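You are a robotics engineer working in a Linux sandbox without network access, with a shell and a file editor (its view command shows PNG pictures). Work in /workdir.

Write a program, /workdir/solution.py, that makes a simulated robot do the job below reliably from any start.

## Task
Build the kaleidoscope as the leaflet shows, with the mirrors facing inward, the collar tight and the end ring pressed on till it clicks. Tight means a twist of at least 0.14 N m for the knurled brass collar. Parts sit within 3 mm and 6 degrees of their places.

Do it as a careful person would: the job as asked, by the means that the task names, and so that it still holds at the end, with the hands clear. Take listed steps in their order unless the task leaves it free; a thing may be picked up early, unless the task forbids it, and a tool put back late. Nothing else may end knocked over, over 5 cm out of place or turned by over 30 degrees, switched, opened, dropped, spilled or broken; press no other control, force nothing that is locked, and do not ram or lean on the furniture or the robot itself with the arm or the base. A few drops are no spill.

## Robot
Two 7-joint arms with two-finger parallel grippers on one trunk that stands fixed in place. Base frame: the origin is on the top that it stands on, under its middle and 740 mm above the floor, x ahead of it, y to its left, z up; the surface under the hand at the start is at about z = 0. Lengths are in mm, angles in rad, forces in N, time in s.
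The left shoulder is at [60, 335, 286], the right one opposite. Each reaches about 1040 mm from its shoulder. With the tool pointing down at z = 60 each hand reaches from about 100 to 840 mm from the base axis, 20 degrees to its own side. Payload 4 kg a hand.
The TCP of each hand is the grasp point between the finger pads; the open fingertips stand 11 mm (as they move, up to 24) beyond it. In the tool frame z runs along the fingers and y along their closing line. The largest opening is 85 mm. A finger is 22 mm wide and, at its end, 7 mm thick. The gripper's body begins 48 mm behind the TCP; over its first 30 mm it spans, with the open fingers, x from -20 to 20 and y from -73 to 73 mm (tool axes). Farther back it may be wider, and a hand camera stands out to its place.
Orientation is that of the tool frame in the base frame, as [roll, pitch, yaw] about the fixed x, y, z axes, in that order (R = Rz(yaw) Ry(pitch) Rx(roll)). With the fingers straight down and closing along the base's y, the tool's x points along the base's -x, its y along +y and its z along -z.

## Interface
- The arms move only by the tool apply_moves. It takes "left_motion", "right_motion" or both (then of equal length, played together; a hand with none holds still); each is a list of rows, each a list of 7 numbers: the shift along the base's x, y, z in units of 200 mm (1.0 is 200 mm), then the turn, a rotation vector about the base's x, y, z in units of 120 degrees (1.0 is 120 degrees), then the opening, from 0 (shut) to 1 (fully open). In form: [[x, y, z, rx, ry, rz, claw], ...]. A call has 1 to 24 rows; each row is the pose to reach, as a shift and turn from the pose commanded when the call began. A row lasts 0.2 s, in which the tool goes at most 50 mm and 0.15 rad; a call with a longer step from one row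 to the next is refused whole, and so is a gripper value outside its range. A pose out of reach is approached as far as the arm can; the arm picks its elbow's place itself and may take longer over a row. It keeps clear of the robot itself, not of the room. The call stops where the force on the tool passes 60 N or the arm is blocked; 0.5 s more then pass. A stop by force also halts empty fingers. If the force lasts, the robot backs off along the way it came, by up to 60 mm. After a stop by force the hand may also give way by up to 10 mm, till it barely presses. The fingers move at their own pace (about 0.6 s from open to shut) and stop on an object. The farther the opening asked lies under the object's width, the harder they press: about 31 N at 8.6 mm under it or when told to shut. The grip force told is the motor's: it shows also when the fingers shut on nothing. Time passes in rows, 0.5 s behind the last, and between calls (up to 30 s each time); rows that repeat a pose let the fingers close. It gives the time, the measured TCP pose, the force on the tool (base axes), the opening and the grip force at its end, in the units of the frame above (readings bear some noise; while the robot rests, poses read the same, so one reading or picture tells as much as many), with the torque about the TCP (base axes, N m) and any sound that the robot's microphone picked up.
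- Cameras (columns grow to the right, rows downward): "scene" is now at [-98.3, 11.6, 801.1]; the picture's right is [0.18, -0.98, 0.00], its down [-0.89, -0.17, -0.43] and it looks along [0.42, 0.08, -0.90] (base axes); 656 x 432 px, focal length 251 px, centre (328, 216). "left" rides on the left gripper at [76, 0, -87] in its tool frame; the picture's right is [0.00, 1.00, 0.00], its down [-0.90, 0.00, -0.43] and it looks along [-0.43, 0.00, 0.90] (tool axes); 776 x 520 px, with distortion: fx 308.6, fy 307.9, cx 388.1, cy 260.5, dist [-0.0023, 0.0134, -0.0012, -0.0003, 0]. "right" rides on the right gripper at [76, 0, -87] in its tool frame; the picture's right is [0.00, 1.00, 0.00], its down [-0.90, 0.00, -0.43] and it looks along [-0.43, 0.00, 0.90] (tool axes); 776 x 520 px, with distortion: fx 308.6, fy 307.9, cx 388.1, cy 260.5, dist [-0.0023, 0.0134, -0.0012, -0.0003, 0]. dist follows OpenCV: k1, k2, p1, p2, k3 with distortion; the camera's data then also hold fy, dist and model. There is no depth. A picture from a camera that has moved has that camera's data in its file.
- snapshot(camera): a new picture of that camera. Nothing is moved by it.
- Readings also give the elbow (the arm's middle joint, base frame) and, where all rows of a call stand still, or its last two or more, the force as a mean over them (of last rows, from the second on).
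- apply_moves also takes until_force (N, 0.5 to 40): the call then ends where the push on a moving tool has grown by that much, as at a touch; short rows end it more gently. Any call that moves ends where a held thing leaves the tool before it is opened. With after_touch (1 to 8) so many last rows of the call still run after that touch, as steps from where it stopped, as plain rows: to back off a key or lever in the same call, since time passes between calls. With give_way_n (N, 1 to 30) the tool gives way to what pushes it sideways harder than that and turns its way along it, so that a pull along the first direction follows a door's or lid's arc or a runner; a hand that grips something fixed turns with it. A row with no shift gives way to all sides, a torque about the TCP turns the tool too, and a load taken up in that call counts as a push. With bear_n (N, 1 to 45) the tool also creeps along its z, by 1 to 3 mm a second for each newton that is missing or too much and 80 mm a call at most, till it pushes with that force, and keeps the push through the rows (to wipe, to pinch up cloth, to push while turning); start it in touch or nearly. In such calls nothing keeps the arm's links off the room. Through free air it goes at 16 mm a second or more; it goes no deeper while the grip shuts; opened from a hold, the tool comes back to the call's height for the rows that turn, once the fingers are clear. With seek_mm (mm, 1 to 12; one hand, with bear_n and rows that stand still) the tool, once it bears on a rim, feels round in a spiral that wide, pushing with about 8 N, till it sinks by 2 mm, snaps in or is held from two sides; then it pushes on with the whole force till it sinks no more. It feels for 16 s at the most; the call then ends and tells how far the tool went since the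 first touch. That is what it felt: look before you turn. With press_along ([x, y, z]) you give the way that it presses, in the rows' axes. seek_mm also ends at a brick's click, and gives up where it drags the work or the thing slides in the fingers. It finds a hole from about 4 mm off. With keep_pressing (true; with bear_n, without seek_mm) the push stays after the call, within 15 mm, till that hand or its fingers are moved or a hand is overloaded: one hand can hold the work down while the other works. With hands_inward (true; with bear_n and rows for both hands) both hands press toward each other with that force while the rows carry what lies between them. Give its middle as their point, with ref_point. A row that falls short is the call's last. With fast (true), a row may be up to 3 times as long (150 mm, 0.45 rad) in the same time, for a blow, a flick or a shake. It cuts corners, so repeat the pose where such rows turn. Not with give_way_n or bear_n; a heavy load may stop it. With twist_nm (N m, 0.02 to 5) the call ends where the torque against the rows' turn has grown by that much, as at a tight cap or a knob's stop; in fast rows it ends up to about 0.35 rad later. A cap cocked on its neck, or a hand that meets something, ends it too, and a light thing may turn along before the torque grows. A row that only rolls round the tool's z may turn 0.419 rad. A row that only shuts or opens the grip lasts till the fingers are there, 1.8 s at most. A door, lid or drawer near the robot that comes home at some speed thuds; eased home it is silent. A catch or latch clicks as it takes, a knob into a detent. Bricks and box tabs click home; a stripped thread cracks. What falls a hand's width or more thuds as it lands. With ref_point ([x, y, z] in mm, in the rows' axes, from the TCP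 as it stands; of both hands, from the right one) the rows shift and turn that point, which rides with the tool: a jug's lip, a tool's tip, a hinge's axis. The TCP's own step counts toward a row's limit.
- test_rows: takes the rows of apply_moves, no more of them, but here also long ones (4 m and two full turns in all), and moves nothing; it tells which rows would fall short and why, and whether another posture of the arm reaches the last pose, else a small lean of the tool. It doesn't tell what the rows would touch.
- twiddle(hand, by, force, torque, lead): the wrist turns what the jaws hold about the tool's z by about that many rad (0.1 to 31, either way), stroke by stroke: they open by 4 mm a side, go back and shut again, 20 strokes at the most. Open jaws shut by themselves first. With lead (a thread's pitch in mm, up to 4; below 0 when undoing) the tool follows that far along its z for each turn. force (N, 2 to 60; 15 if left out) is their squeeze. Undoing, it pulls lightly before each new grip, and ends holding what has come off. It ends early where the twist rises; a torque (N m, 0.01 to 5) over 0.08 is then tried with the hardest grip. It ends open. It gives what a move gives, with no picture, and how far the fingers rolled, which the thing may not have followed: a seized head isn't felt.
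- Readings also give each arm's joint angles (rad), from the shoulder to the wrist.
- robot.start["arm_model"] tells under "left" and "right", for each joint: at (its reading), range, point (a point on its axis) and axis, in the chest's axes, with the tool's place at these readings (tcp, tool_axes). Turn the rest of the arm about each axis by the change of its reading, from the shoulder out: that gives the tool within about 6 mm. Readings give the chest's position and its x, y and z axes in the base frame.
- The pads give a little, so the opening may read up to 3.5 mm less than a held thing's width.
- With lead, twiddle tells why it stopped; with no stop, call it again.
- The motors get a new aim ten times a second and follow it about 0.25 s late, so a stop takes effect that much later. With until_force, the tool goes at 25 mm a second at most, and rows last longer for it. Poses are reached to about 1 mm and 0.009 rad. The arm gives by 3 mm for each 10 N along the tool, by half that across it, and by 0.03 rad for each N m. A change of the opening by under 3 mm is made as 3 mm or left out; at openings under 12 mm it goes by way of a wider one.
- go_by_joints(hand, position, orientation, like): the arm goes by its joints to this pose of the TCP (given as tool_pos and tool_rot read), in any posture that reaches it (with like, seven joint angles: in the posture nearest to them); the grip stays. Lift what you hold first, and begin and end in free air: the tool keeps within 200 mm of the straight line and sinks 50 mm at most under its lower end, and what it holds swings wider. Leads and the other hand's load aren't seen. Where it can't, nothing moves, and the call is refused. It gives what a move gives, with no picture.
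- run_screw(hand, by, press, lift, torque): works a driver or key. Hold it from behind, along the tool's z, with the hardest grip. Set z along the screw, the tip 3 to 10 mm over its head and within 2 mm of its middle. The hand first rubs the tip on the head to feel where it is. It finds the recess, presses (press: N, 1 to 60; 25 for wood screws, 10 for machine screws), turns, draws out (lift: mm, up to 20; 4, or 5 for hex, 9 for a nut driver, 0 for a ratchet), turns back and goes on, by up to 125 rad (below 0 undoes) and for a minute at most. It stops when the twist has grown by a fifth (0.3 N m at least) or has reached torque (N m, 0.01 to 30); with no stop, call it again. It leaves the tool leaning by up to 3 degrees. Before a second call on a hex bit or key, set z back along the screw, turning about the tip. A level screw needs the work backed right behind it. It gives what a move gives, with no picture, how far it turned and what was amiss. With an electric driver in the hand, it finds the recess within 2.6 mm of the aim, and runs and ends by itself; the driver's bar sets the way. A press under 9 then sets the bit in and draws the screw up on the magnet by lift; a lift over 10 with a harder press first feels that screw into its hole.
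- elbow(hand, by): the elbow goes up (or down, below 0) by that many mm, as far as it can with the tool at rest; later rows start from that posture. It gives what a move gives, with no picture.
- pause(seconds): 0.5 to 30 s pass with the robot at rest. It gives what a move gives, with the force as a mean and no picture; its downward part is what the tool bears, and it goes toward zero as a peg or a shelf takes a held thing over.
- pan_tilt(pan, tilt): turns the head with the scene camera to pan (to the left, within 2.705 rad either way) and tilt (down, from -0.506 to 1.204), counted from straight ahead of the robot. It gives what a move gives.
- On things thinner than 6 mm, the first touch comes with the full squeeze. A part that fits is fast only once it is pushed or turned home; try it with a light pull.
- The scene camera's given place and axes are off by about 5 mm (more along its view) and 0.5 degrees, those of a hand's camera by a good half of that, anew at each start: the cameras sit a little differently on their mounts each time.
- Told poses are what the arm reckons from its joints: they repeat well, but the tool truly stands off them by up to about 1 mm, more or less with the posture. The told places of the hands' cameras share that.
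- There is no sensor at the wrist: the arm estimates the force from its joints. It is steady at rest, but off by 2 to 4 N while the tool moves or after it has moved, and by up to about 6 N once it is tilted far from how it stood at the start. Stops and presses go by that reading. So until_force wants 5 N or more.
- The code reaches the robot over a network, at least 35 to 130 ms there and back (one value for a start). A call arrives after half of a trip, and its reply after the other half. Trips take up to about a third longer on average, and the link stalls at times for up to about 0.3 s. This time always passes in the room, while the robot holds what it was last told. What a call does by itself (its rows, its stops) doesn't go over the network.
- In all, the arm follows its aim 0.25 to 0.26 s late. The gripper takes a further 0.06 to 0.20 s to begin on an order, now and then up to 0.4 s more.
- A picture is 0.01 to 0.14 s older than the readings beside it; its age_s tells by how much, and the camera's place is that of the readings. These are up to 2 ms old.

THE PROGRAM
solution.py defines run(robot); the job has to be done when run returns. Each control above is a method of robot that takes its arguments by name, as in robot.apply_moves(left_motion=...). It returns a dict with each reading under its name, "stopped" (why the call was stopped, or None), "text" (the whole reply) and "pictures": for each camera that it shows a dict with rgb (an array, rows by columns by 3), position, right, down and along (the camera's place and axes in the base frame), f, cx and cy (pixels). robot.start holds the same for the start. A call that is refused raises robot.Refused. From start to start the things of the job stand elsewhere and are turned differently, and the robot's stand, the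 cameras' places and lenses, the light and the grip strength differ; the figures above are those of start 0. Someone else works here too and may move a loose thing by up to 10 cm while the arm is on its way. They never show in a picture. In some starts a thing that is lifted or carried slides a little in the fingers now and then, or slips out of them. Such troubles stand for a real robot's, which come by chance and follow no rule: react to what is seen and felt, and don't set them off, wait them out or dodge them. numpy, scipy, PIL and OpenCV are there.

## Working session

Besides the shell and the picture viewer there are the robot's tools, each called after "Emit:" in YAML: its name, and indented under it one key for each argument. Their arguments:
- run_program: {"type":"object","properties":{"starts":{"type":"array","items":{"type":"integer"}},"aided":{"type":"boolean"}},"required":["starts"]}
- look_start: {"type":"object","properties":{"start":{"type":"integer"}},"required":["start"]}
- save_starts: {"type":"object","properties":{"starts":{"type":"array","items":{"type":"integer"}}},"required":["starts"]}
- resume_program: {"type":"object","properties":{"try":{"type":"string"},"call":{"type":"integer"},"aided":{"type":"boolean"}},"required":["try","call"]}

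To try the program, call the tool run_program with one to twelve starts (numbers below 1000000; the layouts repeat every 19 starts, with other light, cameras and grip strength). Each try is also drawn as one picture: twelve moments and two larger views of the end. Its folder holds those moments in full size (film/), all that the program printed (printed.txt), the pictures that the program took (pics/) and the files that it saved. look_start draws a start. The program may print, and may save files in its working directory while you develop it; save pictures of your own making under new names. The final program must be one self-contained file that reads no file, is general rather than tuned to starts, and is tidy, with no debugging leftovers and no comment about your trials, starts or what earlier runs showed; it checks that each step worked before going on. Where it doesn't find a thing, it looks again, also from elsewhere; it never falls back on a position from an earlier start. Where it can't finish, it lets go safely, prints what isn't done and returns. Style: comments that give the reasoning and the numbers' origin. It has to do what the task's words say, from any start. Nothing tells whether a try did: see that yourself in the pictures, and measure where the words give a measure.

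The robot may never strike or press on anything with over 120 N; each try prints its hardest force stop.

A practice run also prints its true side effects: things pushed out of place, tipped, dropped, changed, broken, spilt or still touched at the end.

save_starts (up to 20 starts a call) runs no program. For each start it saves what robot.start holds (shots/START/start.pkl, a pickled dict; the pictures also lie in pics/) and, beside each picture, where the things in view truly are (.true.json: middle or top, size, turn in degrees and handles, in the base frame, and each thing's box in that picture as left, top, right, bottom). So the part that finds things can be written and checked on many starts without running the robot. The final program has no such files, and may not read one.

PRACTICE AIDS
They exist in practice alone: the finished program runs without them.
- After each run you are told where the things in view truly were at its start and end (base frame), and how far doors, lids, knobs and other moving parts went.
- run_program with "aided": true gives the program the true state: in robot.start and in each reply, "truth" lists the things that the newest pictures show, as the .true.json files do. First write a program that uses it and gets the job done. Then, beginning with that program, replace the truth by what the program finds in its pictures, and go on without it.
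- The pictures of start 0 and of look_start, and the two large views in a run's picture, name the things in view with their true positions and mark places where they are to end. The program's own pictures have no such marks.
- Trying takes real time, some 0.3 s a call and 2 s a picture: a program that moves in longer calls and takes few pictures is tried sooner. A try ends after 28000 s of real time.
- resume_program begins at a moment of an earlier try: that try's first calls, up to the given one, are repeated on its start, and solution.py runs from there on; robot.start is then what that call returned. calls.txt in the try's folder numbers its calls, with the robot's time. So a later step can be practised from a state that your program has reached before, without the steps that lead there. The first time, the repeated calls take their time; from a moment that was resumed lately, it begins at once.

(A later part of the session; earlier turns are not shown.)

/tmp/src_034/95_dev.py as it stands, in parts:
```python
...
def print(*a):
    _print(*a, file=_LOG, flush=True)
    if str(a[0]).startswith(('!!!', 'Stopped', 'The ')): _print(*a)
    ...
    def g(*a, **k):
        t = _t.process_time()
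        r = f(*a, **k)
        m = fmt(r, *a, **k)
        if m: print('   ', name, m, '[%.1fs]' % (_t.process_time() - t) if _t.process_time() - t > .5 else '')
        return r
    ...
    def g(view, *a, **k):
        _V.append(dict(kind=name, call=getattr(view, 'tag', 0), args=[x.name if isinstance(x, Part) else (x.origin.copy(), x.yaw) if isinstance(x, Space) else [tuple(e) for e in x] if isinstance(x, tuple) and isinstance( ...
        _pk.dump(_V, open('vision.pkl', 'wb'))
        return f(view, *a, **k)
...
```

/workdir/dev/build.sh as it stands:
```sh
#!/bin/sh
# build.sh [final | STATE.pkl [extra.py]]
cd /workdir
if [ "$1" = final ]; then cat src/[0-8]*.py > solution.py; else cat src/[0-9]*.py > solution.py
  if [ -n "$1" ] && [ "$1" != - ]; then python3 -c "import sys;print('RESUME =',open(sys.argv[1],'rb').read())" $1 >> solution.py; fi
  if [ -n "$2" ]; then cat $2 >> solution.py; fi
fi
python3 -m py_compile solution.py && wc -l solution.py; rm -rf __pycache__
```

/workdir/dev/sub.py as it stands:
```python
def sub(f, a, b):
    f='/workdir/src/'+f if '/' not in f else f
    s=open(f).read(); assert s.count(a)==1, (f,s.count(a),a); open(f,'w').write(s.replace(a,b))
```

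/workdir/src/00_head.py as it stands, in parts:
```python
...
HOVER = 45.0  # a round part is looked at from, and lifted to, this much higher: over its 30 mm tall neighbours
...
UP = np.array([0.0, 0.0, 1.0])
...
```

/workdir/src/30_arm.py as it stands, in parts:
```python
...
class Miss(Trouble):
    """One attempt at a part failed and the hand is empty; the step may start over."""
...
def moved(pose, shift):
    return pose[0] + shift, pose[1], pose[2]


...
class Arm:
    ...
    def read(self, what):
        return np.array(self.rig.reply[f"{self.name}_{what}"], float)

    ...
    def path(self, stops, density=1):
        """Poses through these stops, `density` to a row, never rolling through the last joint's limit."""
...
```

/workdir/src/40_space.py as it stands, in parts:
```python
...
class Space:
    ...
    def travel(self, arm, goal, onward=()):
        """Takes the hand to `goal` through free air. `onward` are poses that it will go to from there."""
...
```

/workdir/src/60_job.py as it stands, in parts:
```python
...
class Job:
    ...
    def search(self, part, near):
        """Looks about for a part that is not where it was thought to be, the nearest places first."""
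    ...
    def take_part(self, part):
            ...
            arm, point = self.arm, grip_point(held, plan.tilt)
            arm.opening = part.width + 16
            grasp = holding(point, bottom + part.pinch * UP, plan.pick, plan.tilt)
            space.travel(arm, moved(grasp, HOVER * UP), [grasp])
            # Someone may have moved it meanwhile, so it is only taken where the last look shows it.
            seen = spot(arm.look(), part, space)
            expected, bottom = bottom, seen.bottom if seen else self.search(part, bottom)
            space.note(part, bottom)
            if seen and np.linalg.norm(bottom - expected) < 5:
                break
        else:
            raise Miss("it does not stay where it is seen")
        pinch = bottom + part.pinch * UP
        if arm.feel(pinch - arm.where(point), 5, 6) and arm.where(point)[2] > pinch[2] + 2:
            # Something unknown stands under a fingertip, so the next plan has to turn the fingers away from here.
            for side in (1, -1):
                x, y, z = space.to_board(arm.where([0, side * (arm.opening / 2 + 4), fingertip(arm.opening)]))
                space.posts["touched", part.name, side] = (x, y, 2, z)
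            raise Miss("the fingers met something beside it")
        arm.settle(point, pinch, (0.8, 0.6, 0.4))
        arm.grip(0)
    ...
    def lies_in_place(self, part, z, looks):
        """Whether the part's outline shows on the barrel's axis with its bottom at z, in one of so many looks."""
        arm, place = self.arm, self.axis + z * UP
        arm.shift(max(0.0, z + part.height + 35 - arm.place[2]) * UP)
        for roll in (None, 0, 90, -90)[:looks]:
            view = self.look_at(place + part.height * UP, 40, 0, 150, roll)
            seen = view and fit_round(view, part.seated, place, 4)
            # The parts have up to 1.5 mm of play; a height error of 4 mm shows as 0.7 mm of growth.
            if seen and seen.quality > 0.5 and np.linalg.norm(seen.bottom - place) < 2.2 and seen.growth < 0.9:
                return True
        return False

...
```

View /tmp/m.png

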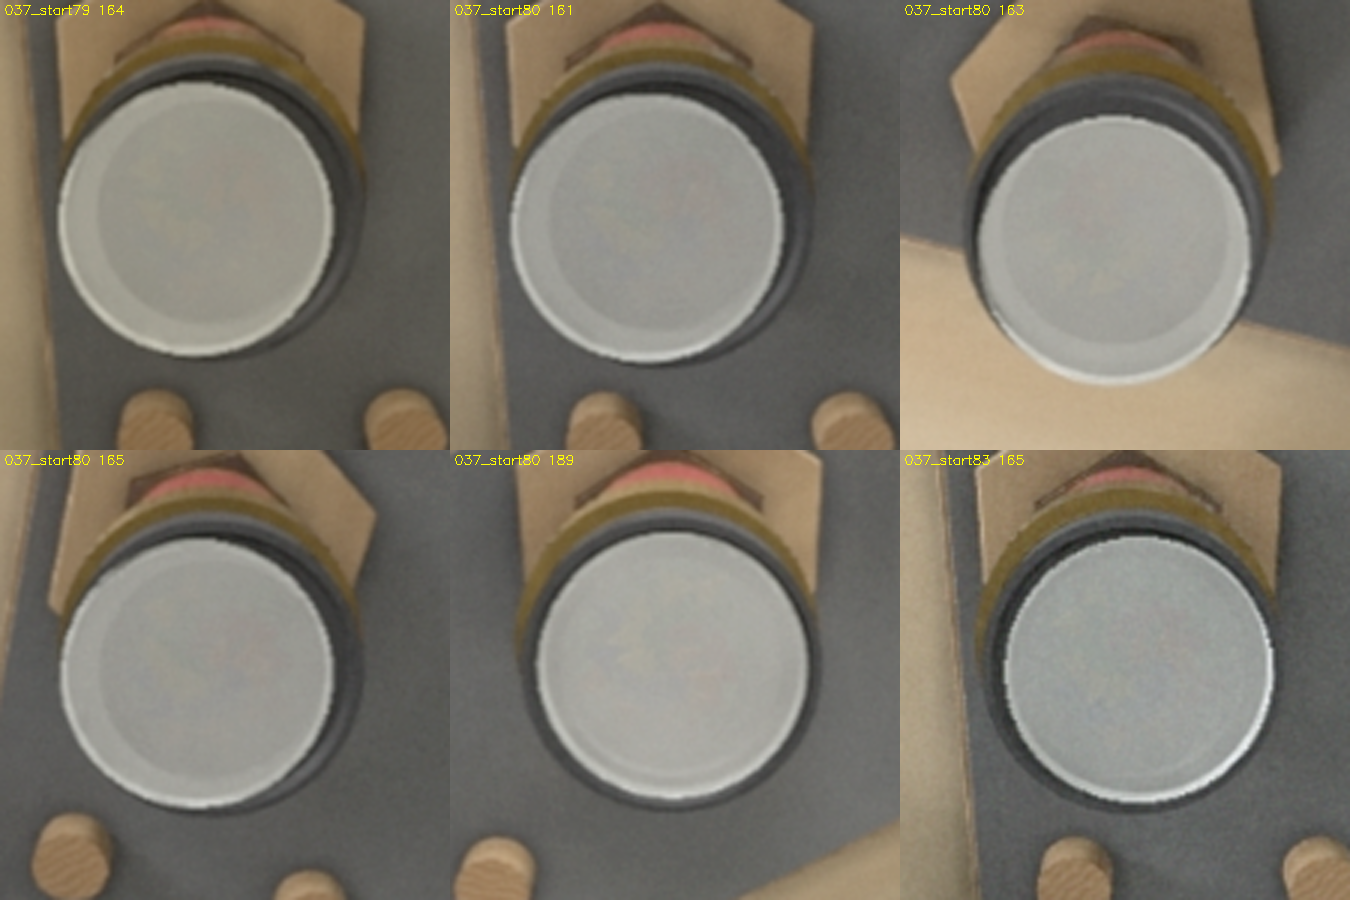

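```bash
cd /workdir && grep -n "pinch=" /tmp/src_034/05_parts.py; cat > /tmp/b.py <<'E'
import glob,re,numpy as np,collections
np.set_printoptions(precision=2,suppress=True)
def lay(n):
    n%=19
    return 'B' if n in (2,9,14,15,17) else 'A2' if n in (5,6,8,11,18) else 'A1'
for part,st in (('frosted pane',8),('clear pane',6),('chip dish',7)):
  rows=[]
  for f in sorted(glob.glob('/workdir/runs/03[567]_start*/log.txt')):
    T=open(f).read();n=int(f.split('start')[1].split('/')[0])
    if '=== step %d'%(st+1) not in T: continue
    seg=T[T.index('=== step %d'%st):T.index('=== step %d'%(st+1))]
    m=re.findall(r'plan_part .* (left|right) tilt (\d+) pick (-?\d+) put (-?\d+)',seg)[-1]
    az=float(m[3]);R=np.array([[np.cos(np.radians(az)),-np.sin(np.radians(az))],[np.sin(np.radians(az)),np.cos(np.radians(az))]])
    i=seg.index('land_part')
    a=re.findall(r'fit_round .* q([\d.]+) g([-\d.]+) d \[(.*)\]',seg[:i])[-1]
    b=re.findall(r'fit_round .* q([\d.]+) g([-\d.]+) d \[(.*)\]',seg[i:])[0]
    pos=re.findall(r'#\d+ [LR] t\d+ .*?\[(.*?)\]',seg[:i])
    # drift between settle and touch
    L=seg[:i].split('\n');k=max(j for j,l in enumerate(L) if 'settle' in l)
    P=[np.array(re.search(r'\[(.*?)\]',l)[1].split(),float) for l in L[k+1:] if l.startswith('#')]
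    rows.append((lay(n),f.split('/')[-2],m[0][0],m[1],az%360,np.array(a[2].split(),float)@R,float(a[1]),np.array(b[2].split(),float)@R,float(b[1]),(P[-1]-P[0])[:2]@R))
  print(part)
  if st==8:
    for r in sorted(rows,key=lambda r:r[:2]): print(' ',*r)
  for l in ('A1','A2','B'):
    for k in (5,7):
      a=np.array([r[k] for r in rows if r[0]==l]);print('   ',l,'aim' if k==5 else 'res',a.mean(0),a.std(0))
E
python3 /tmp/b.py
```

```text
frosted pane
  A1 035_start57 l 0 240.0 [0.29 0.25] 0.1 [0.37 0.08] 0.42 [-0.07 -0.27]
  A1 035_start58 l 0 240.0 [-0.23  0.54] 0.04 [-0.68 -0.69] 0.33 [0.45 0.03]
  A1 035_start60 l 0 240.0 [-0.57 -0.41] 0.16 [-0.63 -0.21] 0.52 [-0.24  0.21]
  A1 035_start61 l 0 240.0 [-0.67 -0.46] 0.06 [ 0.08 -0.02] 0.41 [-0.02 -0.36]
  A1 035_start64 l 0 240.0 [ 0.3  -0.67] 0.05 [0.32 0.13] 0.33 [-0.11 -0.41]
  A1 035_start67 l 0 240.0 [-0.73  0.24] 0.13 [-0.83 -0.35] 0.34 [ 0.15 -0.26]
  A1 036_start69 l 0 225.0 [0.47 0.66] 0.13 [-0.03  0.35] 0.39 [ 0.14 -0.28]
  A1 036_start70 l 0 240.0 [-0.23 -0.7 ] 0.01 [-0.48 -0.55] 0.26 [0.35 0.2 ]
  A1 036_start73 l 0 240.0 [-0.38 -0.17] 0.15 [-0.5  -0.28] 0.48 [0.2  0.46]
  A1 036_start76 l 5 240.0 [0.21 1.12] 0.2 [-0.1  -0.91] 0.55 [0.02 0.36]
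  A1 036_start77 l 0 240.0 [-0.01 -0.38] 0.19 [-1.03 -0.92] 0.43 [ 0.16 -0.48]
  A1 037_start79 l 0 240.0 [-0.75 -0.68] 0.29 [ 0.06 -2.17] 0.77 [ 0.21 -0.57]
  A1 037_start80 l 0 240.0 [-0.81  0.05] 0.16 [-0.07 -2.49] 0.69 [ 0.65 -0.32]
  A1 037_start83 l 0 240.0 [0.1  1.57] 0.31 [0.23 0.34] 0.48 [0.12 0.19]
  A2 035_start56 l 0 165.0 [-0.08 -0.83] 0.07 [-0.18  0.42] 0.38 [0.29 0.08]
  A2 035_start62 l 0 240.0 [0.06 0.55] 0.09 [ 0.36 -0.5 ] 0.32 [ 0.15 -0.26]
  A2 035_start63 l 0 240.0 [ 0.09 -0.39] 0.1 [-0.12 -0.2 ] 0.34 [ 0.01 -0.22]
  A2 035_start65 l 0 240.0 [-0.28 -0.43] 0.23 [-0.25 -0.77] 0.53 [ 0.01 -0.22]
  A2 036_start68 l 0 240.0 [0.48 0.15] 0.16 [-0.37 -0.19] 0.37 [-0.02 -0.36]
  A2 036_start75 l 0 240.0 [-0.87 -0.05] 0.1 [-0.62 -0.9 ] 0.37 [ 0.37 -0.25]
  A2 037_start81 l 0 240.0 [0.23 0.66] 0.08 [ 0.56 -0.28] 0.43 [-0.09 -0.05]
  A2 037_start82 l 0 240.0 [ 0.42 -0.32] 0.01 [0.19 0.8 ] 0.36 [ 0.19 -0.12]
  A2 037_start84 l 0 240.0 [0.57 0.43] 0.05 [-0.35  0.96] 0.48 [0. 0.]
  B 035_start59 r 5 315.0 [-0.13 -0.73] 0.09 [-0.35  1.03] 0.41 [-0.    0.71]
  B 035_start66 r 5 75.0 [-0.    0.35] 0.1 [ 0.25 -1.2 ] 0.36 [-0.09 -0.44]
  B 036_start71 r 5 75.0 [ 0.52 -0.22] 0.13 [-0.91 -0.11] 0.31 [ 0.01 -0.41]
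  B 036_start72 r 5 315.0 [-0.37 -0.56] 0.04 [-1.12  0.51] 0.24 [0.07 0.35]
  B 036_start78 r 5 75.0 [-0.82  0.17] -0.0 [-0.3  -0.56] 0.25 [-0.17  0.26]
  B 036_start85 r 5 315.0 [0.44 0.33] 0.1 [-1.36 -0.4 ] 0.26 [-0.    0.42]
  B 037_start104 r 5 75.0 [-0.58 -1.07] 0.14 [-0.25 -0.82] 0.4 [-0.04 -0.22]
  B 037_start74 r 5 315.0 [-0.61 -0.08] 0.02 [0.05 0.74] 0.35 [-0.07 -0.49]
  B 037_start90 r 5 315.0 [-0.52  0.47] 0.09 [-1.08  0.39] 0.27 [-0.78 -0.21]
  B 037_start91 r 5 315.0 [-0.09  0.12] 0.1 [-0.69  0.65] 0.45 [0.   0.28]
  B 037_start93 r 5 75.0 [ 0.05 -0.54] 0.13 [ 0.   -0.89] 0.48 [ 0.37 -0.62]
  B 037_start97 r 5 315.0 [ 0.23 -0.78] 0.07 [-0.79  1.26] 0.33 [-0.14 -0.14]
    A1 aim [-0.22  0.07] [0.43 0.68]
    A1 res [-0.23 -0.55] [0.43 0.83]
    A2 aim [ 0.07 -0.02] [0.42 0.48]
    A2 res [-0.09 -0.07] [0.36 0.62]
    B aim [-0.16 -0.21] [0.41 0.49]
    B res [-0.55  0.05] [0.5  0.78]
clear pane
    A1 aim [ 0.08 -0.08] [0.21 0.18]
    A1 res [ 0.01 -0.03] [0.22 0.2 ]
    A2 aim [ 0.05 -0.07] [0.14 0.21]
    A2 res [ 0.02 -0.08] [0.18 0.34]
    B aim [0.36 0.1 ] [0.18 0.2 ]
    B res [-0.38 -0.21] [0.24 0.3 ]
chip dish
    A1 aim [ 0.06 -0.07] [0.24 0.27]
    A1 res [-0.39  0.01] [0.47 0.42]
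    A2 aim [0.25 0.04] [0.14 0.19]
    A2 res [-0.18 -0.04] [0.46 0.45]
    B aim [0.36 0.07] [0.37 0.17]
    B res [-0.36 -0.24] [0.42 0.43]
```

```bash
cd /workdir && cp -r src /tmp/src_037 && cat dev/sub.py && python3 - <<'E'
import sys; sys.path.insert(0,'dev')
from sub import sub
sub('src/60_job.py','''            # The parts have up to 1.5 mm of play; a height error of 4 mm shows as 0.7 mm of growth.
            if seen and seen.quality > 0.5 and np.linalg.norm(seen.bottom - place) < 2.2 and seen.growth < 0.9:''',
'''            # A part that is home is 1.5 mm off at most; one on a rim shows 2 mm off or more.
            # A height error of 4 mm shows as 0.7 mm of growth.
            if seen and seen.quality > 0.5 and np.linalg.norm(seen.bottom - place) < 1.8 and seen.growth < 0.9:''')
sub('src/60_job.py','''            if seen and np.linalg.norm(bottom - expected) < 5:
                break
        else:
            raise Miss("it does not stay where it is seen")
''','''            if np.linalg.norm(bottom - expected) < 5:
                break
        else:
            raise Miss("it does not stay where it is seen")
        if not seen:  # the view from here was too flat, but one from above has confirmed the place
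            arm.opening = part.width + 16
            space.travel(arm, moved(grasp, HOVER * UP), [grasp])
''')
E
cat src/95_dev.py; sed -n 1,200p dev/fake.py
```

```text
def sub(f, a, b):
    f='/workdir/src/'+f if '/' not in f else f
    s=open(f).read(); assert s.count(a)==1, (f,s.count(a),a); open(f,'w').write(s.replace(a,b))


# ---- dev logging ----
import time as _t
np.set_printoptions(precision=2, suppress=True, linewidth=200)
_N = [0]
_LOG = open('log.txt', 'w')
_print = print
def print(*a):
    _print(*a, file=_LOG, flush=True)
    if str(a[0]).startswith(('!!!', 'Stopped', 'The ')): _print(*a)
def _wrap(owner, name, fmt):
    f = getattr(owner, name) if not isinstance(owner, dict) else owner[name]
    def g(*a, **k):
        t = _t.process_time()
        r = f(*a, **k)
        m = fmt(r, *a, **k)
        if m: print('   ', name, m, '[%.1fs]' % (_t.process_time() - t) if _t.process_time() - t > .5 else '')
        return r
    if isinstance(owner, dict): owner[name] = g
    else: setattr(owner, name, g)
_call = Rig.call
def _logcall(self, control, **a):
    r = _call(self, control, **a); _N[0] += 1
    h = a.get('hand') or a.get('camera') or ('left' if 'left_motion' in a else 'right')
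    if control == 'snapshot':
        print('#%d snap %s' % (_N[0], h))
        if h in ('left', 'right') and 'truth' in r:
            arm = self.arms[h == 'right']
            for t in r['truth']:
                if len(arm.load) and np.linalg.norm(t['centre'] - arm.place) < 75 and t['centre'][2] > 182: print('    TRUE', t['name'], (t['centre'] - arm.place) @ turn(arm.az), 'tilt', t.get('tilt'))
        return r
    ex = ['TOUCH' if 'as much as was asked' in l else l[:150] for l in r['text'].split('\n') if not l.startswith(('left_', 'right_', 'chest', 'head', 'time_s', 'left joints', 'right joints'))]
    rows = a.get(h + '_motion')
    if rows and len(rows) == 3 and rows[1] == rows[2] and not ex: return r
    if h in ('left', 'right'):
        arm = self.arms[h == 'right']
        print('#%d %s t%.0f %s%s' % (_N[0], h[0].upper(), r['time_s'], control if control != 'apply_moves' else 'n%d' % len(rows), ' uf%g' % a['until_force'] if 'until_force' in a else ''),
              arm.place.round(1), 'az%.1f tl%.1f roll%.0f q7 %.0f sw%.0f' % (arm.az, arm.tilt, arm.roll(*arm.pose), np.degrees(arm.read('joint angles')[6]), np.degrees(arm.swivel)),
              np.degrees(arm.read('joint angles')[:6]).round() if h == 'right' or control != 'apply_moves' else '', 'F', r[h + '_force'], 'w', arm.width, *ex)
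    return r
Rig.call = _logcall
_G = globals()
_s = lambda r: r and '%s q%.2f g%.2f' % (r.bottom, r.quality, r.growth)
_wrap(_G, 'find_board', lambda r, *a: str(r))
_wrap(_G, 'fit_round', lambda r, v, e, g, search=3: search < 6 and _s(r) + ' d %s' % (r.bottom - g)[:2])
_wrap(_G, 'spot', lambda r, v, p, s: p.name + ' ' + (_s(r) + ' board %s' % s.to_board(r.bottom) if r else 'NONE'))
_wrap(_G, 'calibrate', lambda r, *a: '%s %s %s %.2f' % (r[0][:3], r[0][3:] * 1000, r[1], r[2]) + ''.join('\n        ' + _s(s) for s in a[1]))
_wrap(_G, 'slot_direction', lambda r, *a: '%.2f' % r)
_wrap(_G, 'find_strip', lambda r, v, g, az, _: 'NONE' if r is None else str((r - g) @ turn(az)))
_wrap(_G, 'shows_blue', lambda r, *a: str(r))
_wrap(_G, 'strip_in_hand', lambda r, v, p, t, top, tilt: 'top %s -> %s' % (top, r))
_wrap(Arm, 'settle', lambda r, a, p, g, t: '#%d err %s' % (_N[0], (a.where(p) - g) @ turn(a.az)))
_wrap(Space, 'plan', lambda r, s, a, g: 'gap %.0f rows %d' % (r[0], len(r[1])) if r[0] < 20 else '')
_wrap(Space, 'make_way', lambda r, *a: 'MOVED' if r else '')
_wrap(Job, 'plan_part', lambda r, j, p, b: '%s cost %.0f %s tilt %d pick %.0f put %.0f' % (p.name, r.cost, r.arm.name, r.tilt, r.pick, r.put))
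_wrap(Job, 'plan_mirror', lambda r, j, a, *_: '%s cost %.0f tilt %d pick %.0f put %.0f slot %.0f' % (a.name, r[0].cost, r[0].tilt, r[0].pick, r[0].put, r[1]))
_wrap(Job, 'lies_in_place', lambda r, j, p, *a: p.name + ' ' + str(r))
_wrap(Job, 'centre_part', lambda r, *a: 'done')
_wrap(Job, 'land_part', lambda r, j, p, pl, pt: 'bottom %.1f (landing %.1f)' % (j.arm.where(pt)[2] - p.pinch, p.landing))
_wrap(Job, 'search', lambda r, j, p, n: '%s -> %s' % (p.name, j.space.to_board(r)))
_Miss = Miss.__init__
def _miss(self, *a): print('!!! MISS #%d' % _N[0], *a); _Miss(self, *a)
Miss.__init__ = _miss
import pickle as _pk
_V = []
_look = Arm.look
def _look2(self):
    v = _look(self); v.tag = _N[0]
    _V.append(dict(kind='look', call=_N[0], arm=self.name, mount=self.mount, place=self.place, axes=self.axes, width=self.width))
    _pk.dump(_V, open('vision.pkl', 'wb'))
    return v
Arm.look = _look2
def _keep(name):
    f = _G[name]
    def g(view, *a, **k):
        _V.append(dict(kind=name, call=getattr(view, 'tag', 0), args=[x.name if isinstance(x, Part) else (x.origin.copy(), x.yaw) if isinstance(x, Space) else [tuple(e) for e in x] if isinstance(x, tuple) and isinstance(x[0], Edge) else np.copy(x) for x in a]))
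        _pk.dump(_V, open('vision.pkl', 'wb'))
        return f(view, *a, **k)
    _G[name] = g
for _n in ('strip_in_hand', 'spot', 'fit_round', 'find_strip'): _keep(_n)

_attempt = Job.attempt
_STEP = [0]
RESUME = None
def _attempt2(self, step, *a):
    n = _STEP[0]; _STEP[0] += 1
    if RESUME:
        st = _pk.loads(RESUME)
        if n < st['step']: return
        if n == st['step']:
            _N[0] = st['call']
            self.space = Space.__new__(Space); self.space.__dict__.update(st['space'], rig=self.rig)
            for arm, d in zip(self.rig.arms, st['arms']): arm.__dict__.update(d)
            self.arm = self.rig.arms[st['arm'] == 'right']
            self.stack = tuple(Edge(*e) for e in st['stack'][0]), st['stack'][1]
            self.slots = st['slots']
    if self.arm:
        st = dict(step=n, call=_N[0], space={k: v for k, v in self.space.__dict__.items() if k != 'rig'},
                  arms=[{k: v for k, v in arm.__dict__.items() if k != 'rig'} for arm in self.rig.arms],
                  arm=self.arm.name, stack=([tuple(e) for e in self.stack[0]], self.stack[1]), slots=self.slots)
        _pk.dump(st, open('state_%d_%d.pkl' % (n, _N[0]), 'wb'))
    print('=== step', n, 'after call', _N[0])
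    return _attempt(self, step, *a)
Job.attempt = _attempt2
_arm_init = Arm.__init__
def _arm_init2(self, rig, name):
    if RESUME:
        self.rig = rig; self.__dict__.update(_pk.loads(RESUME)['arms'][name == 'right'])
    else: _arm_init(self, rig, name)
Arm.__init__ = _arm_init2
# kinematic stand-in: checks the planning on saved starts without the simulator
import sys,pickle,json,time,glob
exec(''.join(open(f).read() for f in sorted(glob.glob('/workdir/src/[0-8]*.py'))))
np.set_printoptions(precision=0,suppress=True,linewidth=170)
B=json.load(open('/workdir/dev/boards.json'))
class Fake:
    class Refused(Exception): pass
    def __init__(s,n):
        s.start=pickle.load(open(f'/workdir/shots/{n}/start.pkl','rb'));s.st=dict(s.start);s.t=0;s.held=0;s.log=[];s.tw=0
    def put(s,arm,p,R):
        sw=arm.swivel;h=arm.name;r0=arm.roll(*arm.pose)
        s.st[h+'_tool_pos']=list(p);s.st[h+'_tool_rot']=list(Rotation.from_matrix(R).as_euler('xyz'))
        az=azimuth(R[:,1])-90;t=np.degrees(np.arcsin(-R[2,0]))
        m,u,sd=arm.elbow_circle(arm.wrist(p,az,t));s.st[h+'_elbow']=list(m+u*np.cos(sw)+sd*np.sin(sw))
        q=list(s.st[h+'_joint angles']);q[6]+=-arm.roll_sign*np.radians(wrap(arm.roll(p,az,t)-r0));s.st[h+'_joint angles']=q
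        job.rig.reply={**job.rig.reply,**s.st}
        if job.space:
            g=job.space.gaps(arm,arm.pose,arm.opening,sw);g[1:3]=99
            s.least=np.minimum(getattr(s,'least',g),g);s.q7=max(getattr(s,'q7',0),abs(np.degrees(q[6])) if q[5]>0 else 0)
    def apply_moves(s,left_motion=None,right_motion=None,**k):
        arm=job.rig.arms[left_motion is None];rows=np.array(left_motion or right_motion);assert 1<=len(rows)<=24
        p,R=arm.place,arm.axes;lp,lr=np.zeros(3),Rotation.identity()
        for r in rows:
            d,w=r[:3]*200,Rotation.from_rotvec(r[3:6]*np.radians(120))
            assert np.linalg.norm(d-lp)<=50 and (w*lr.inv()).magnitude()<=.15,(d-lp,(w*lr.inv()).magnitude())
            lp,lr=d,w;s.put(arm,p+d,w.as_matrix()@R)
        s.t+=.5+.2*len(rows)
        s.st[arm.name+'_grip_width']=max(rows[-1,6]*85,s.held)
        return {**s.st,'stopped':None,'text':'heard: snap'}
    def twiddle(s,hand,by,**k):
        s.t+=8;arm=job.rig.arms[hand=='right'];s.tw+=by;stop=s.tw>19
        if s.tw==by: s.log.append('twiddle %.0f from roll %.0f'%(np.degrees(by),arm.roll(*arm.pose)))
        for i in range(10): s.put(arm,arm.place,turn(-np.degrees(by)/10)@arm.axes)
        return {**s.st,'stopped':'torque asked for' if stop else None,'text':'','fingers rolled':.1 if stop else by}
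    def elbow(s,hand,by):
        arm=job.rig.arms[hand=='right'];m,u,sd=arm.elbow_circle(arm.wrist(*arm.pose));s.st[hand+'_elbow']=list(m+u);s.log.append('ELBOW');return dict(s.st)
    def go_by_joints(s,hand,like,**k):
        s.st[hand+'_joint angles']=list(like);arm=job.rig.arms[hand=='right'];m,u,sd=arm.elbow_circle(arm.wrist(*arm.pose));s.st[hand+'_elbow']=list(m+u*.99+sd*.1);s.log.append('JOINTS');return dict(s.st)
    def snapshot(s,camera): return {'pictures':{camera:s.start['pictures'][camera]}}
def S(b): return Sighting(np.array(b,float),1,0,None,None)
def true(x,y,z): return np.array([*b[:2],0])+turn(b[2])@[x,y,z]
find_board=lambda v:(np.array(b[:2])+[15,-10],b[2]+1,1.5)
fit_round=lambda v,e,g,search=3:S(true(0,0,g[2]))
calibrate=lambda v,s,g:(np.zeros(6),s[0].bottom,.1)
slot_direction=lambda v,c:(b[2]+60)%120
def find_strip(v,g,az,r): R.held=2.6;return g
shows_blue=lambda *a:True
mat_colour=lambda *a:0
strip_in_hand=lambda v,p,t,top,tl:(top-122*UP@tool_axes(0,tl),tl)
fit_held=lambda v,p,b,t:(1,b,UP)
MOVED={}
def spot(v,part,sp): R.held=part.width;return S(true(*MOVED.get(part.name,part.home)))
_pp=Job.plan_part
def pp(s,part,bt):
    r=_pp(s,part,bt);R.log.append('%s %s t%d c%.0f'%(part.name[:5],r.arm.name[0],r.tilt,r.cost));return r
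Job.plan_part=pp
_es=Job.enter_slot
def es(s,plan,slot,top): R.log.append('m %s t%d c%.0f'%(plan.arm.name[0],plan.tilt,plan.cost));_es(s,plan,slot,top)
Job.enter_slot=es
_mw=Space.make_way
def mw(s,w,*p):
    r=_mw(s,w,*p)
    if r: R.log.append('WAY %s'%s.rig.other(w).place)
    return r
Space.make_way=mw
_pl=Space.plan
def pl(s,a,g):
    t=time.time();r=_pl(s,a,g)
    if r[0]<12 or time.time()-t>1: R.log.append('GAP %.0f %.0fs'%(r[0],time.time()-t))
    return r
Space.plan=pl
_ji=Job.__init__
def ji(s,r):
    global job;_ji(s,r);job=s
Job.__init__=ji
if __name__=='__main__':
  for n in sys.argv[1:]:
    n,*d=n.split(',');b=np.array(B[n])+([float(x) for x in d] or 0);R=Fake(n);t=time.time();print('start',n,end=' ');run(R)
    print('   t %.0f cpu %.0f'%(R.t,time.time()-t),R.least,'q7 %.0f'%R.q7,' | '.join(R.log))
```

```bash
cd /workdir && dev/build.sh && (for a in "0 1 12" "5 2 12" "2 3 16"; do python3 dev/fake_moved.py $a; done > /tmp/fm.txt 2>&1 &) ; echo started
```

```text
1662 solution.py
started
```

Emit:
run_program:
  starts: [86,87,88,89,92,94,95,96,98,109,110,112]

```text
start 86: the program ran to its end; ended at 383 s after 186 calls; force stops 0; side effects: none; picture: runs/038_start86/film.png
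truly, at the start (base frame, mm): mirror strip middle [424.0, 403.0, 81.0], turned -135.0 degrees; mirror strip middle [378.0, 357.0, 81.0], turned -135.0 degrees; mirror strip middle [332.0, 311.0, 81.0], turned -135.0 degrees; clear round pane middle [180.0, 152.0, 40.0], turned -45.0 degrees; glass chip dish middle [113.0, 85.0, 28.0], turned -45.0 degrees; frosted round pane middle [244.0, 88.0, 40.0], turned -45.0 degrees; knurled brass collar middle [453.0, 283.0, 35.0], turned -45.0 degrees; red end ring middle [177.0, 21.0, 32.0], turned -45.0 degrees; kaleidoscope barrel middle [276.0, 219.0, 81.0], turned -135.0 degrees; kaleidoscope leaflet middle [537.0, 74.0, 133.0], turned -128.0 degrees
truly, at the end (base frame, mm): mirror strip middle [273.0, 208.0, 93.0], turned 167.0 degrees; clear round pane middle [276.0, 219.0, 159.0], turned 48.0 degrees; glass chip dish middle [276.0, 219.0, 169.0], turned 15.0 degrees; frosted round pane middle [275.0, 220.0, 177.0], turned -17.0 degrees; knurled brass collar middle [276.0, 219.0, 150.0], turned -73.0 degrees; red end ring middle [276.0, 219.0, 172.0], turned 0.0 degrees; kaleidoscope barrel middle [276.0, 219.0, 81.0], turned -134.0 degrees; kaleidoscope work board middle [300.0, 195.0, 24.0], turned -135.0 degrees; kaleidoscope leaflet middle [537.0, 74.0, 133.0], turned -128.0 degrees
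The kaleidoscope is built.

start 87: the program ran to its end; ended at 439 s after 243 calls; force stops 0; side effects: none; picture: runs/038_start87/film.png
truly, at the start (base frame, mm): mirror strip middle [424.0, 474.0, 81.0], turned -135.0 degrees; mirror strip middle [378.0, 428.0, 81.0], turned -135.0 degrees; mirror strip middle [332.0, 382.0, 81.0], turned -135.0 degrees; clear round pane middle [180.0, 223.0, 40.0], turned -45.0 degrees; glass chip dish middle [113.0, 156.0, 28.0], turned -45.0 degrees; frosted round pane middle [244.0, 159.0, 40.0], turned -45.0 degrees; knurled brass collar middle [453.0, 354.0, 35.0], turned -45.0 degrees; red end ring middle [177.0, 92.0, 32.0], turned -45.0 degrees; kaleidoscope leaflet middle [433.0, 39.0, 133.0], turned -133.0 degrees; kaleidoscope barrel middle [276.0, 290.0, 81.0], turned -135.0 degrees; checked cloth middle [720.0, 589.0, 21.0], its own corners [[818.0, 524.0, 1.0], [692.0, 509.0, 1.0], [681.0, 610.0, 31.0], [802.0, 693.0, 1.0]], 27% lying open
truly, at the end (base frame, mm): glass chip dish middle [276.0, 290.0, 169.0], turned 64.0 degrees; frosted round pane middle [277.0, 291.0, 177.0], turned 4.0 degrees; knurled brass collar middle [276.0, 290.0, 150.0], turned -59.0 degrees; red end ring middle [276.0, 290.0, 172.0], turned 15.0 degrees; kaleidoscope barrel middle [276.0, 290.0, 81.0], turned -134.0 degrees; kaleidoscope work board middle [301.0, 265.0, 24.0], turned -135.0 degrees; kaleidoscope leaflet middle [433.0, 39.0, 133.0], turned -133.0 degrees
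!!! MISS #128 it slipped out of the fingers
The kaleidoscope is built.

start 88: the program ran to its end; ended at 444 s after 243 calls; force stops 0; side effects: none; picture: runs/038_start88/film.png
truly, at the start (base frame, mm): mirror strip middle [424.0, 403.0, 81.0], turned -135.0 degrees; mirror strip middle [378.0, 357.0, 81.0], turned -135.0 degrees; mirror strip middle [332.0, 311.0, 81.0], turned -135.0 degrees; clear round pane middle [180.0, 152.0, 40.0], turned -45.0 degrees; glass chip dish middle [113.0, 85.0, 28.0], turned -45.0 degrees; frosted round pane middle [244.0, 88.0, 40.0], turned -45.0 degrees; knurled brass collar middle [453.0, 283.0, 35.0], turned -45.0 degrees; red end ring middle [177.0, 21.0, 32.0], turned -45.0 degrees; kaleidoscope leaflet middle [473.0, 18.0, 133.0], turned -141.0 degrees; kaleidoscope barrel middle [276.0, 219.0, 81.0], turned -135.0 degrees
truly, at the end (base frame, mm): mirror strip middle [273.0, 208.0, 93.0], turned 165.0 degrees; clear round pane middle [276.0, 219.0, 159.0], turned 46.0 degrees; glass chip dish middle [276.0, 219.0, 169.0], turned 15.0 degrees; frosted round pane middle [276.0, 219.0, 177.0], turned -17.0 degrees; knurled brass collar middle [276.0, 219.0, 150.0], turned -73.0 degrees; red end ring middle [276.0, 219.0, 172.0], turned -1.0 degrees; kaleidoscope barrel middle [276.0, 219.0, 81.0], turned -134.0 degrees; kaleidoscope work board middle [301.0, 194.0, 24.0], turned -135.0 degrees; kaleidoscope leaflet middle [473.0, 18.0, 133.0], turned -141.0 degrees
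The kaleidoscope is built.

start 89: the program ran to its end; ended at 385 s after 194 calls; force stops 0; side effects: none; picture: runs/038_start89/film.png
truly, at the start (base frame, mm): mirror strip middle [424.0, 403.0, 81.0], turned -135.0 degrees; mirror strip middle [378.0, 357.0, 81.0], turned -135.0 degrees; mirror strip middle [332.0, 311.0, 81.0], turned -135.0 degrees; clear round pane middle [180.0, 152.0, 40.0], turned -45.0 degrees; glass chip dish middle [113.0, 85.0, 28.0], turned -45.0 degrees; frosted round pane middle [244.0, 88.0, 40.0], turned -45.0 degrees; knurled brass collar middle [453.0, 283.0, 35.0], turned -45.0 degrees; red end ring middle [177.0, 21.0, 32.0], turned -45.0 degrees; kaleidoscope leaflet middle [490.0, 38.0, 133.0], turned -134.0 degrees; kaleidoscope barrel middle [276.0, 219.0, 81.0], turned -135.0 degrees
truly, at the end (base frame, mm): mirror strip middle [273.0, 208.0, 93.0], turned 165.0 degrees; glass chip dish middle [276.0, 219.0, 169.0], turned 14.0 degrees; frosted round pane middle [276.0, 218.0, 177.0], turned -17.0 degrees; knurled brass collar middle [276.0, 219.0, 150.0], turned -74.0 degrees; red end ring middle [276.0, 219.0, 172.0], turned 3.0 degrees; kaleidoscope barrel middle [276.0, 219.0, 81.0], turned -134.0 degrees; kaleidoscope work board middle [301.0, 195.0, 24.0], turned -135.0 degrees; kaleidoscope leaflet middle [490.0, 38.0, 133.0], turned -134.0 degrees
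The kaleidoscope is built.

start 92: the program ran to its end; ended at 382 s after 192 calls; force stops 0; side effects: none; picture: runs/038_start92/film.png
truly, at the start (base frame, mm): mirror strip middle [424.0, 403.0, 81.0], turned -135.0 degrees; mirror strip middle [378.0, 357.0, 81.0], turned -135.0 degrees; mirror strip middle [332.0, 311.0, 81.0], turned -135.0 degrees; clear round pane middle [180.0, 152.0, 40.0], turned -45.0 degrees; glass chip dish middle [113.0, 85.0, 28.0], turned -45.0 degrees; frosted round pane middle [244.0, 88.0, 40.0], turned -45.0 degrees; knurled brass collar middle [453.0, 283.0, 35.0], turned -45.0 degrees; red end ring middle [177.0, 21.0, 32.0], turned -45.0 degrees; kaleidoscope barrel middle [276.0, 219.0, 81.0], turned -135.0 degrees; kaleidoscope leaflet middle [532.0, 101.0, 133.0], turned -138.0 degrees
truly, at the end (base frame, mm): glass chip dish middle [276.0, 219.0, 169.0], turned 14.0 degrees; frosted round pane middle [277.0, 218.0, 177.0], turned -17.0 degrees; knurled brass collar middle [276.0, 219.0, 150.0], turned -73.0 degrees; red end ring middle [276.0, 219.0, 172.0], turned 0.0 degrees; kaleidoscope barrel middle [276.0, 219.0, 81.0], turned -135.0 degrees; kaleidoscope work board middle [301.0, 194.0, 24.0], turned -135.0 degrees; kaleidoscope leaflet middle [532.0, 101.0, 133.0], turned -138.0 degrees
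The kaleidoscope is built.

start 94: the program ran to its end; ended at 400 s after 201 calls; force stops 0; side effects: none; picture: runs/038_start94/film.png
truly, at the start (base frame, mm): mirror strip middle [424.0, 474.0, 81.0], turned -135.0 degrees; mirror strip middle [378.0, 428.0, 81.0], turned -135.0 degrees; mirror strip middle [332.0, 382.0, 81.0], turned -135.0 degrees; clear round pane middle [180.0, 223.0, 40.0], turned -45.0 degrees; glass chip dish middle [113.0, 156.0, 28.0], turned -45.0 degrees; frosted round pane middle [244.0, 159.0, 40.0], turned -45.0 degrees; knurled brass collar middle [453.0, 354.0, 35.0], turned -45.0 degrees; red end ring middle [177.0, 92.0, 32.0], turned -45.0 degrees; kaleidoscope leaflet middle [438.0, 63.0, 133.0], turned -139.0 degrees; kaleidoscope barrel middle [276.0, 290.0, 81.0], turned -135.0 degrees
truly, at the end (base frame, mm): glass chip dish middle [276.0, 291.0, 169.0], turned 60.0 degrees; frosted round pane middle [275.0, 291.0, 177.0], turned 0.0 degrees; knurled brass collar middle [276.0, 290.0, 150.0], turned -58.0 degrees; red end ring middle [276.0, 290.0, 172.0], turned 14.0 degrees; kaleidoscope barrel middle [276.0, 290.0, 81.0], turned -134.0 degrees; kaleidoscope work board middle [300.0, 265.0, 24.0], turned -135.0 degrees; kaleidoscope leaflet middle [438.0, 63.0, 133.0], turned -139.0 degrees
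The kaleidoscope is built.

start 95: the program ran to its end; ended at 409 s after 217 calls; force stops 0; side effects: none; picture: runs/038_start95/film.png
truly, at the start (base frame, mm): mirror strip middle [424.0, 403.0, 81.0], turned -135.0 degrees; mirror strip middle [378.0, 357.0, 81.0], turned -135.0 degrees; mirror strip middle [332.0, 311.0, 81.0], turned -135.0 degrees; clear round pane middle [180.0, 152.0, 40.0], turned -45.0 degrees; glass chip dish middle [113.0, 85.0, 28.0], turned -45.0 degrees; frosted round pane middle [244.0, 88.0, 40.0], turned -45.0 degrees; knurled brass collar middle [453.0, 283.0, 35.0], turned -45.0 degrees; red end ring middle [177.0, 21.0, 32.0], turned -45.0 degrees; kaleidoscope leaflet middle [534.0, 87.0, 133.0], turned -137.0 degrees; kaleidoscope barrel middle [276.0, 219.0, 81.0], turned -135.0 degrees
truly, at the end (base frame, mm): glass chip dish middle [276.0, 219.0, 169.0], turned 15.0 degrees; frosted round pane middle [276.0, 219.0, 177.0], turned -17.0 degrees; knurled brass collar middle [276.0, 219.0, 150.0], turned -74.0 degrees; red end ring middle [276.0, 219.0, 172.0], turned 0.0 degrees; kaleidoscope barrel middle [276.0, 219.0, 81.0], turned -134.0 degrees; kaleidoscope work board middle [301.0, 195.0, 24.0], turned -135.0 degrees; kaleidoscope leaflet middle [534.0, 87.0, 133.0], turned -137.0 degrees
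The kaleidoscope is built.

start 96: the program ran to its end; ended at 395 s after 193 calls; force stops 0; side effects: none; picture: runs/038_start96/film.png
truly, at the start (base frame, mm): mirror strip middle [424.0, 403.0, 81.0], turned -135.0 degrees; mirror strip middle [378.0, 357.0, 81.0], turned -135.0 degrees; mirror strip middle [332.0, 311.0, 81.0], turned -135.0 degrees; clear round pane middle [180.0, 152.0, 40.0], turned -45.0 degrees; glass chip dish middle [113.0, 85.0, 28.0], turned -45.0 degrees; frosted round pane middle [244.0, 88.0, 40.0], turned -45.0 degrees; knurled brass collar middle [453.0, 283.0, 35.0], turned -45.0 degrees; red end ring middle [177.0, 21.0, 32.0], turned -45.0 degrees; kaleidoscope leaflet middle [514.0, 37.0, 133.0], turned -144.0 degrees; kaleidoscope barrel middle [276.0, 219.0, 81.0], turned -135.0 degrees; checked cloth middle [720.0, 518.0, 21.0], its own corners [[818.0, 454.0, 1.0], [692.0, 438.0, 1.0], [681.0, 539.0, 31.0], [802.0, 622.0, 1.0]], 27% lying open
truly, at the end (base frame, mm): clear round pane middle [276.0, 220.0, 159.0], turned 48.0 degrees; glass chip dish middle [276.0, 220.0, 169.0], turned 15.0 degrees; frosted round pane middle [275.0, 220.0, 177.0], turned -16.0 degrees; knurled brass collar middle [276.0, 219.0, 150.0], turned -71.0 degrees; red end ring middle [276.0, 219.0, 172.0], turned 0.0 degrees; kaleidoscope barrel middle [276.0, 219.0, 81.0], turned -134.0 degrees; kaleidoscope work board middle [301.0, 194.0, 24.0], turned -135.0 degrees; kaleidoscope leaflet middle [514.0, 37.0, 133.0], turned -144.0 degrees
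The kaleidoscope is built.

start 98: the program ran to its end; ended at 413 s after 218 calls; force stops 0; side effects: none; picture: runs/038_start98/film.png
truly, at the start (base frame, mm): mirror strip middle [424.0, 403.0, 81.0], turned -135.0 degrees; mirror strip middle [378.0, 357.0, 81.0], turned -135.0 degrees; mirror strip middle [332.0, 311.0, 81.0], turned -135.0 degrees; clear round pane middle [180.0, 152.0, 40.0], turned -45.0 degrees; glass chip dish middle [113.0, 85.0, 28.0], turned -45.0 degrees; frosted round pane middle [244.0, 88.0, 40.0], turned -45.0 degrees; knurled brass collar middle [453.0, 283.0, 35.0], turned -45.0 degrees; red end ring middle [177.0, 21.0, 32.0], turned -45.0 degrees; kaleidoscope leaflet middle [503.0, 54.0, 133.0], turned -130.0 degrees; checked cloth middle [720.0, 518.0, 21.0], its own corners [[818.0, 454.0, 1.0], [692.0, 438.0, 1.0], [681.0, 539.0, 31.0], [802.0, 622.0, 1.0]], 27% lying open; kaleidoscope barrel middle [276.0, 219.0, 81.0], turned -135.0 degrees
truly, at the end (base frame, mm): mirror strip middle [273.0, 209.0, 93.0], turned 166.0 degrees; glass chip dish middle [276.0, 220.0, 169.0], turned 14.0 degrees; frosted round pane middle [276.0, 220.0, 177.0], turned -17.0 degrees; knurled brass collar middle [276.0, 219.0, 150.0], turned -74.0 degrees; red end ring middle [276.0, 219.0, 172.0], turned 0.0 degrees; kaleidoscope barrel middle [276.0, 219.0, 81.0], turned -134.0 degrees; kaleidoscope work board middle [300.0, 195.0, 24.0], turned -135.0 degrees; kaleidoscope leaflet middle [503.0, 54.0, 133.0], turned -130.0 degrees
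The kaleidoscope is built.

start 109: the program ran to its end; ended at 446 s after 211 calls; force stops 0; side effects: none; picture: runs/038_start109/film.png
truly, at the start (base frame, mm): mirror strip middle [165.0, -65.0, 81.0], turned -90.0 degrees; mirror strip middle [165.0, -130.0, 81.0], turned -90.0 degrees; mirror strip middle [165.0, -195.0, 81.0], turned -90.0 degrees; frosted round pane middle [260.0, -415.0, 40.0], turned 0.0 degrees; knurled brass collar middle [270.0, -130.0, 35.0], turned 0.0 degrees; red end ring middle [260.0, -510.0, 32.0], turned 0.0 degrees; kaleidoscope leaflet middle [475.0, -394.0, 133.0], turned -80.0 degrees; kaleidoscope barrel middle [190.0, -300.0, 81.0], turned -90.0 degrees; kaleidoscope work board middle [225.0, -300.0, 24.0], turned -90.0 degrees; checked cloth middle [293.0, 225.0, 21.0], its own corners [[407.0, 249.0, 1.0], [330.0, 149.0, 1.0], [250.0, 213.0, 31.0], [277.0, 357.0, 1.0]], 27% lying open
truly, at the end (base frame, mm): mirror strip middle [179.0, -300.0, 93.0], turned 91.0 degrees; mirror strip middle [195.0, -310.0, 93.0], turned -149.0 degrees; mirror strip middle [195.0, -290.0, 93.0], turned -30.0 degrees; clear round pane middle [190.0, -300.0, 159.0], turned 12.0 degrees; glass chip dish middle [190.0, -300.0, 169.0], turned -30.0 degrees; frosted round pane middle [189.0, -300.0, 177.0], turned 122.0 degrees; knurled brass collar middle [190.0, -300.0, 150.0], turned -179.0 degrees; red end ring middle [190.0, -300.0, 172.0], turned 76.0 degrees; kaleidoscope barrel middle [190.0, -300.0, 81.0], turned -89.0 degrees; kaleidoscope work board middle [225.0, -300.0, 24.0], turned -90.0 degrees; kaleidoscope leaflet middle [475.0, -394.0, 133.0], turned -80.0 degrees; checked cloth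 middle [293.0, 225.0, 21.0], its own corners [[407.0, 249.0, 1.0], [330.0, 149.0, 1.0], [250.0, 213.0, 31.0], [277.0, 357.0, 1.0]], 27% lying open
The kaleidoscope is built.

start 110: the program ran to its end; ended at 494 s after 237 calls; force stops 0; side effects: none; picture: runs/038_start110/film.png
truly, at the start (base frame, mm): mirror strip middle [165.0, -65.0, 81.0], turned -90.0 degrees; mirror strip middle [165.0, -130.0, 81.0], turned -90.0 degrees; mirror strip middle [165.0, -195.0, 81.0], turned -90.0 degrees; clear round pane middle [170.0, -415.0, 40.0], turned 0.0 degrees; glass chip dish middle [170.0, -510.0, 28.0], turned 0.0 degrees; frosted round pane middle [260.0, -415.0, 40.0], turned 0.0 degrees; knurled brass collar middle [270.0, -130.0, 35.0], turned 0.0 degrees; red end ring middle [260.0, -510.0, 32.0], turned 0.0 degrees; kaleidoscope leaflet middle [487.0, -376.0, 133.0], turned -91.0 degrees; kaleidoscope barrel middle [190.0, -300.0, 81.0], turned -90.0 degrees; kaleidoscope work board middle [225.0, -300.0, 24.0], turned -90.0 degrees; checked cloth middle [293.0, 225.0, 21.0], its own corners [[407.0, 249.0, 1.0], [330.0, 149.0, 1.0], [250.0, 213.0, 31.0], [277.0, 357.0, 1.0]], 27% lying open
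truly, at the end (base frame, mm): mirror strip middle [179.0, -300.0, 93.0], turned 89.0 degrees; mirror strip middle [196.0, -310.0, 93.0], turned -150.0 degrees; mirror strip middle [195.0, -290.0, 93.0], turned -30.0 degrees; clear round pane middle [190.0, -301.0, 159.0], turned 44.0 degrees; glass chip dish middle [191.0, -300.0, 169.0], turned 45.0 degrees; frosted round pane middle [191.0, -300.0, 177.0], turned -118.0 degrees; knurled brass collar middle [190.0, -300.0, 150.0], turned 180.0 degrees; red end ring middle [190.0, -300.0, 172.0], turned 45.0 degrees; kaleidoscope barrel middle [190.0, -300.0, 81.0], turned -90.0 degrees; kaleidoscope work board middle [225.0, -300.0, 24.0], turned -90.0 degrees; checked cloth middle [293.0, 225.0, 21.0], its own corners [[407.0, 249.0, 1.0], [330.0, 149.0, 1.0], [250.0, 213.0, 31.0], [277.0, 357.0, 1.0]], 27% lying open; kaleidoscope leaflet middle [487.0, -376.0, 133.0], turned -91.0 degrees
!!! MISS #192 the fingers met something beside it
The kaleidoscope is built.

start 112: the program ran to its end; ended at 494 s after 231 calls; force stops 0; side effects: none; picture: runs/038_start112/film.png
truly, at the start (base frame, mm): mirror strip middle [165.0, -65.0, 81.0], turned -90.0 degrees; mirror strip middle [165.0, -130.0, 81.0], turned -90.0 degrees; mirror strip middle [165.0, -195.0, 81.0], turned -90.0 degrees; frosted round pane middle [260.0, -415.0, 40.0], turned 0.0 degrees; knurled brass collar middle [270.0, -130.0, 35.0], turned 0.0 degrees; red end ring middle [260.0, -510.0, 32.0], turned 0.0 degrees; kaleidoscope leaflet middle [460.0, -415.0, 133.0], turned -92.0 degrees; kaleidoscope barrel middle [190.0, -300.0, 81.0], turned -90.0 degrees; kaleidoscope work board middle [225.0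, -300.0, 24.0], turned -90.0 degrees
truly, at the end (base frame, mm): mirror strip middle [179.0, -299.0, 93.0], turned 91.0 degrees; mirror strip middle [196.0, -309.0, 93.0], turned -150.0 degrees; mirror strip middle [196.0, -290.0, 93.0], turned -30.0 degrees; clear round pane middle [190.0, -301.0, 159.0], turned 44.0 degrees; glass chip dish middle [190.0, -300.0, 169.0], turned 15.0 degrees; frosted round pane middle [190.0, -301.0, 177.0], turned -47.0 degrees; knurled brass collar middle [190.0, -300.0, 150.0], turned 178.0 degrees; red end ring middle [190.0, -300.0, 172.0], turned 66.0 degrees; kaleidoscope barrel middle [190.0, -300.0, 81.0], turned -90.0 degrees; kaleidoscope work board middle [225.0, -300.0, 24.0], turned -90.0 degrees; checked cloth middle [293.0, 225.0, 21.0], its own corners [[407.0, 249.0, 1.0], [330.0, 149.0, 1.0], [250.0, 213.0, 31.0], [277.0, 357.0, 1.0]], 27% lying open; kaleidoscope leaflet middle [460.0, -415.0, 133.0], turned -92.0 degrees
The kaleidoscope is built.
```

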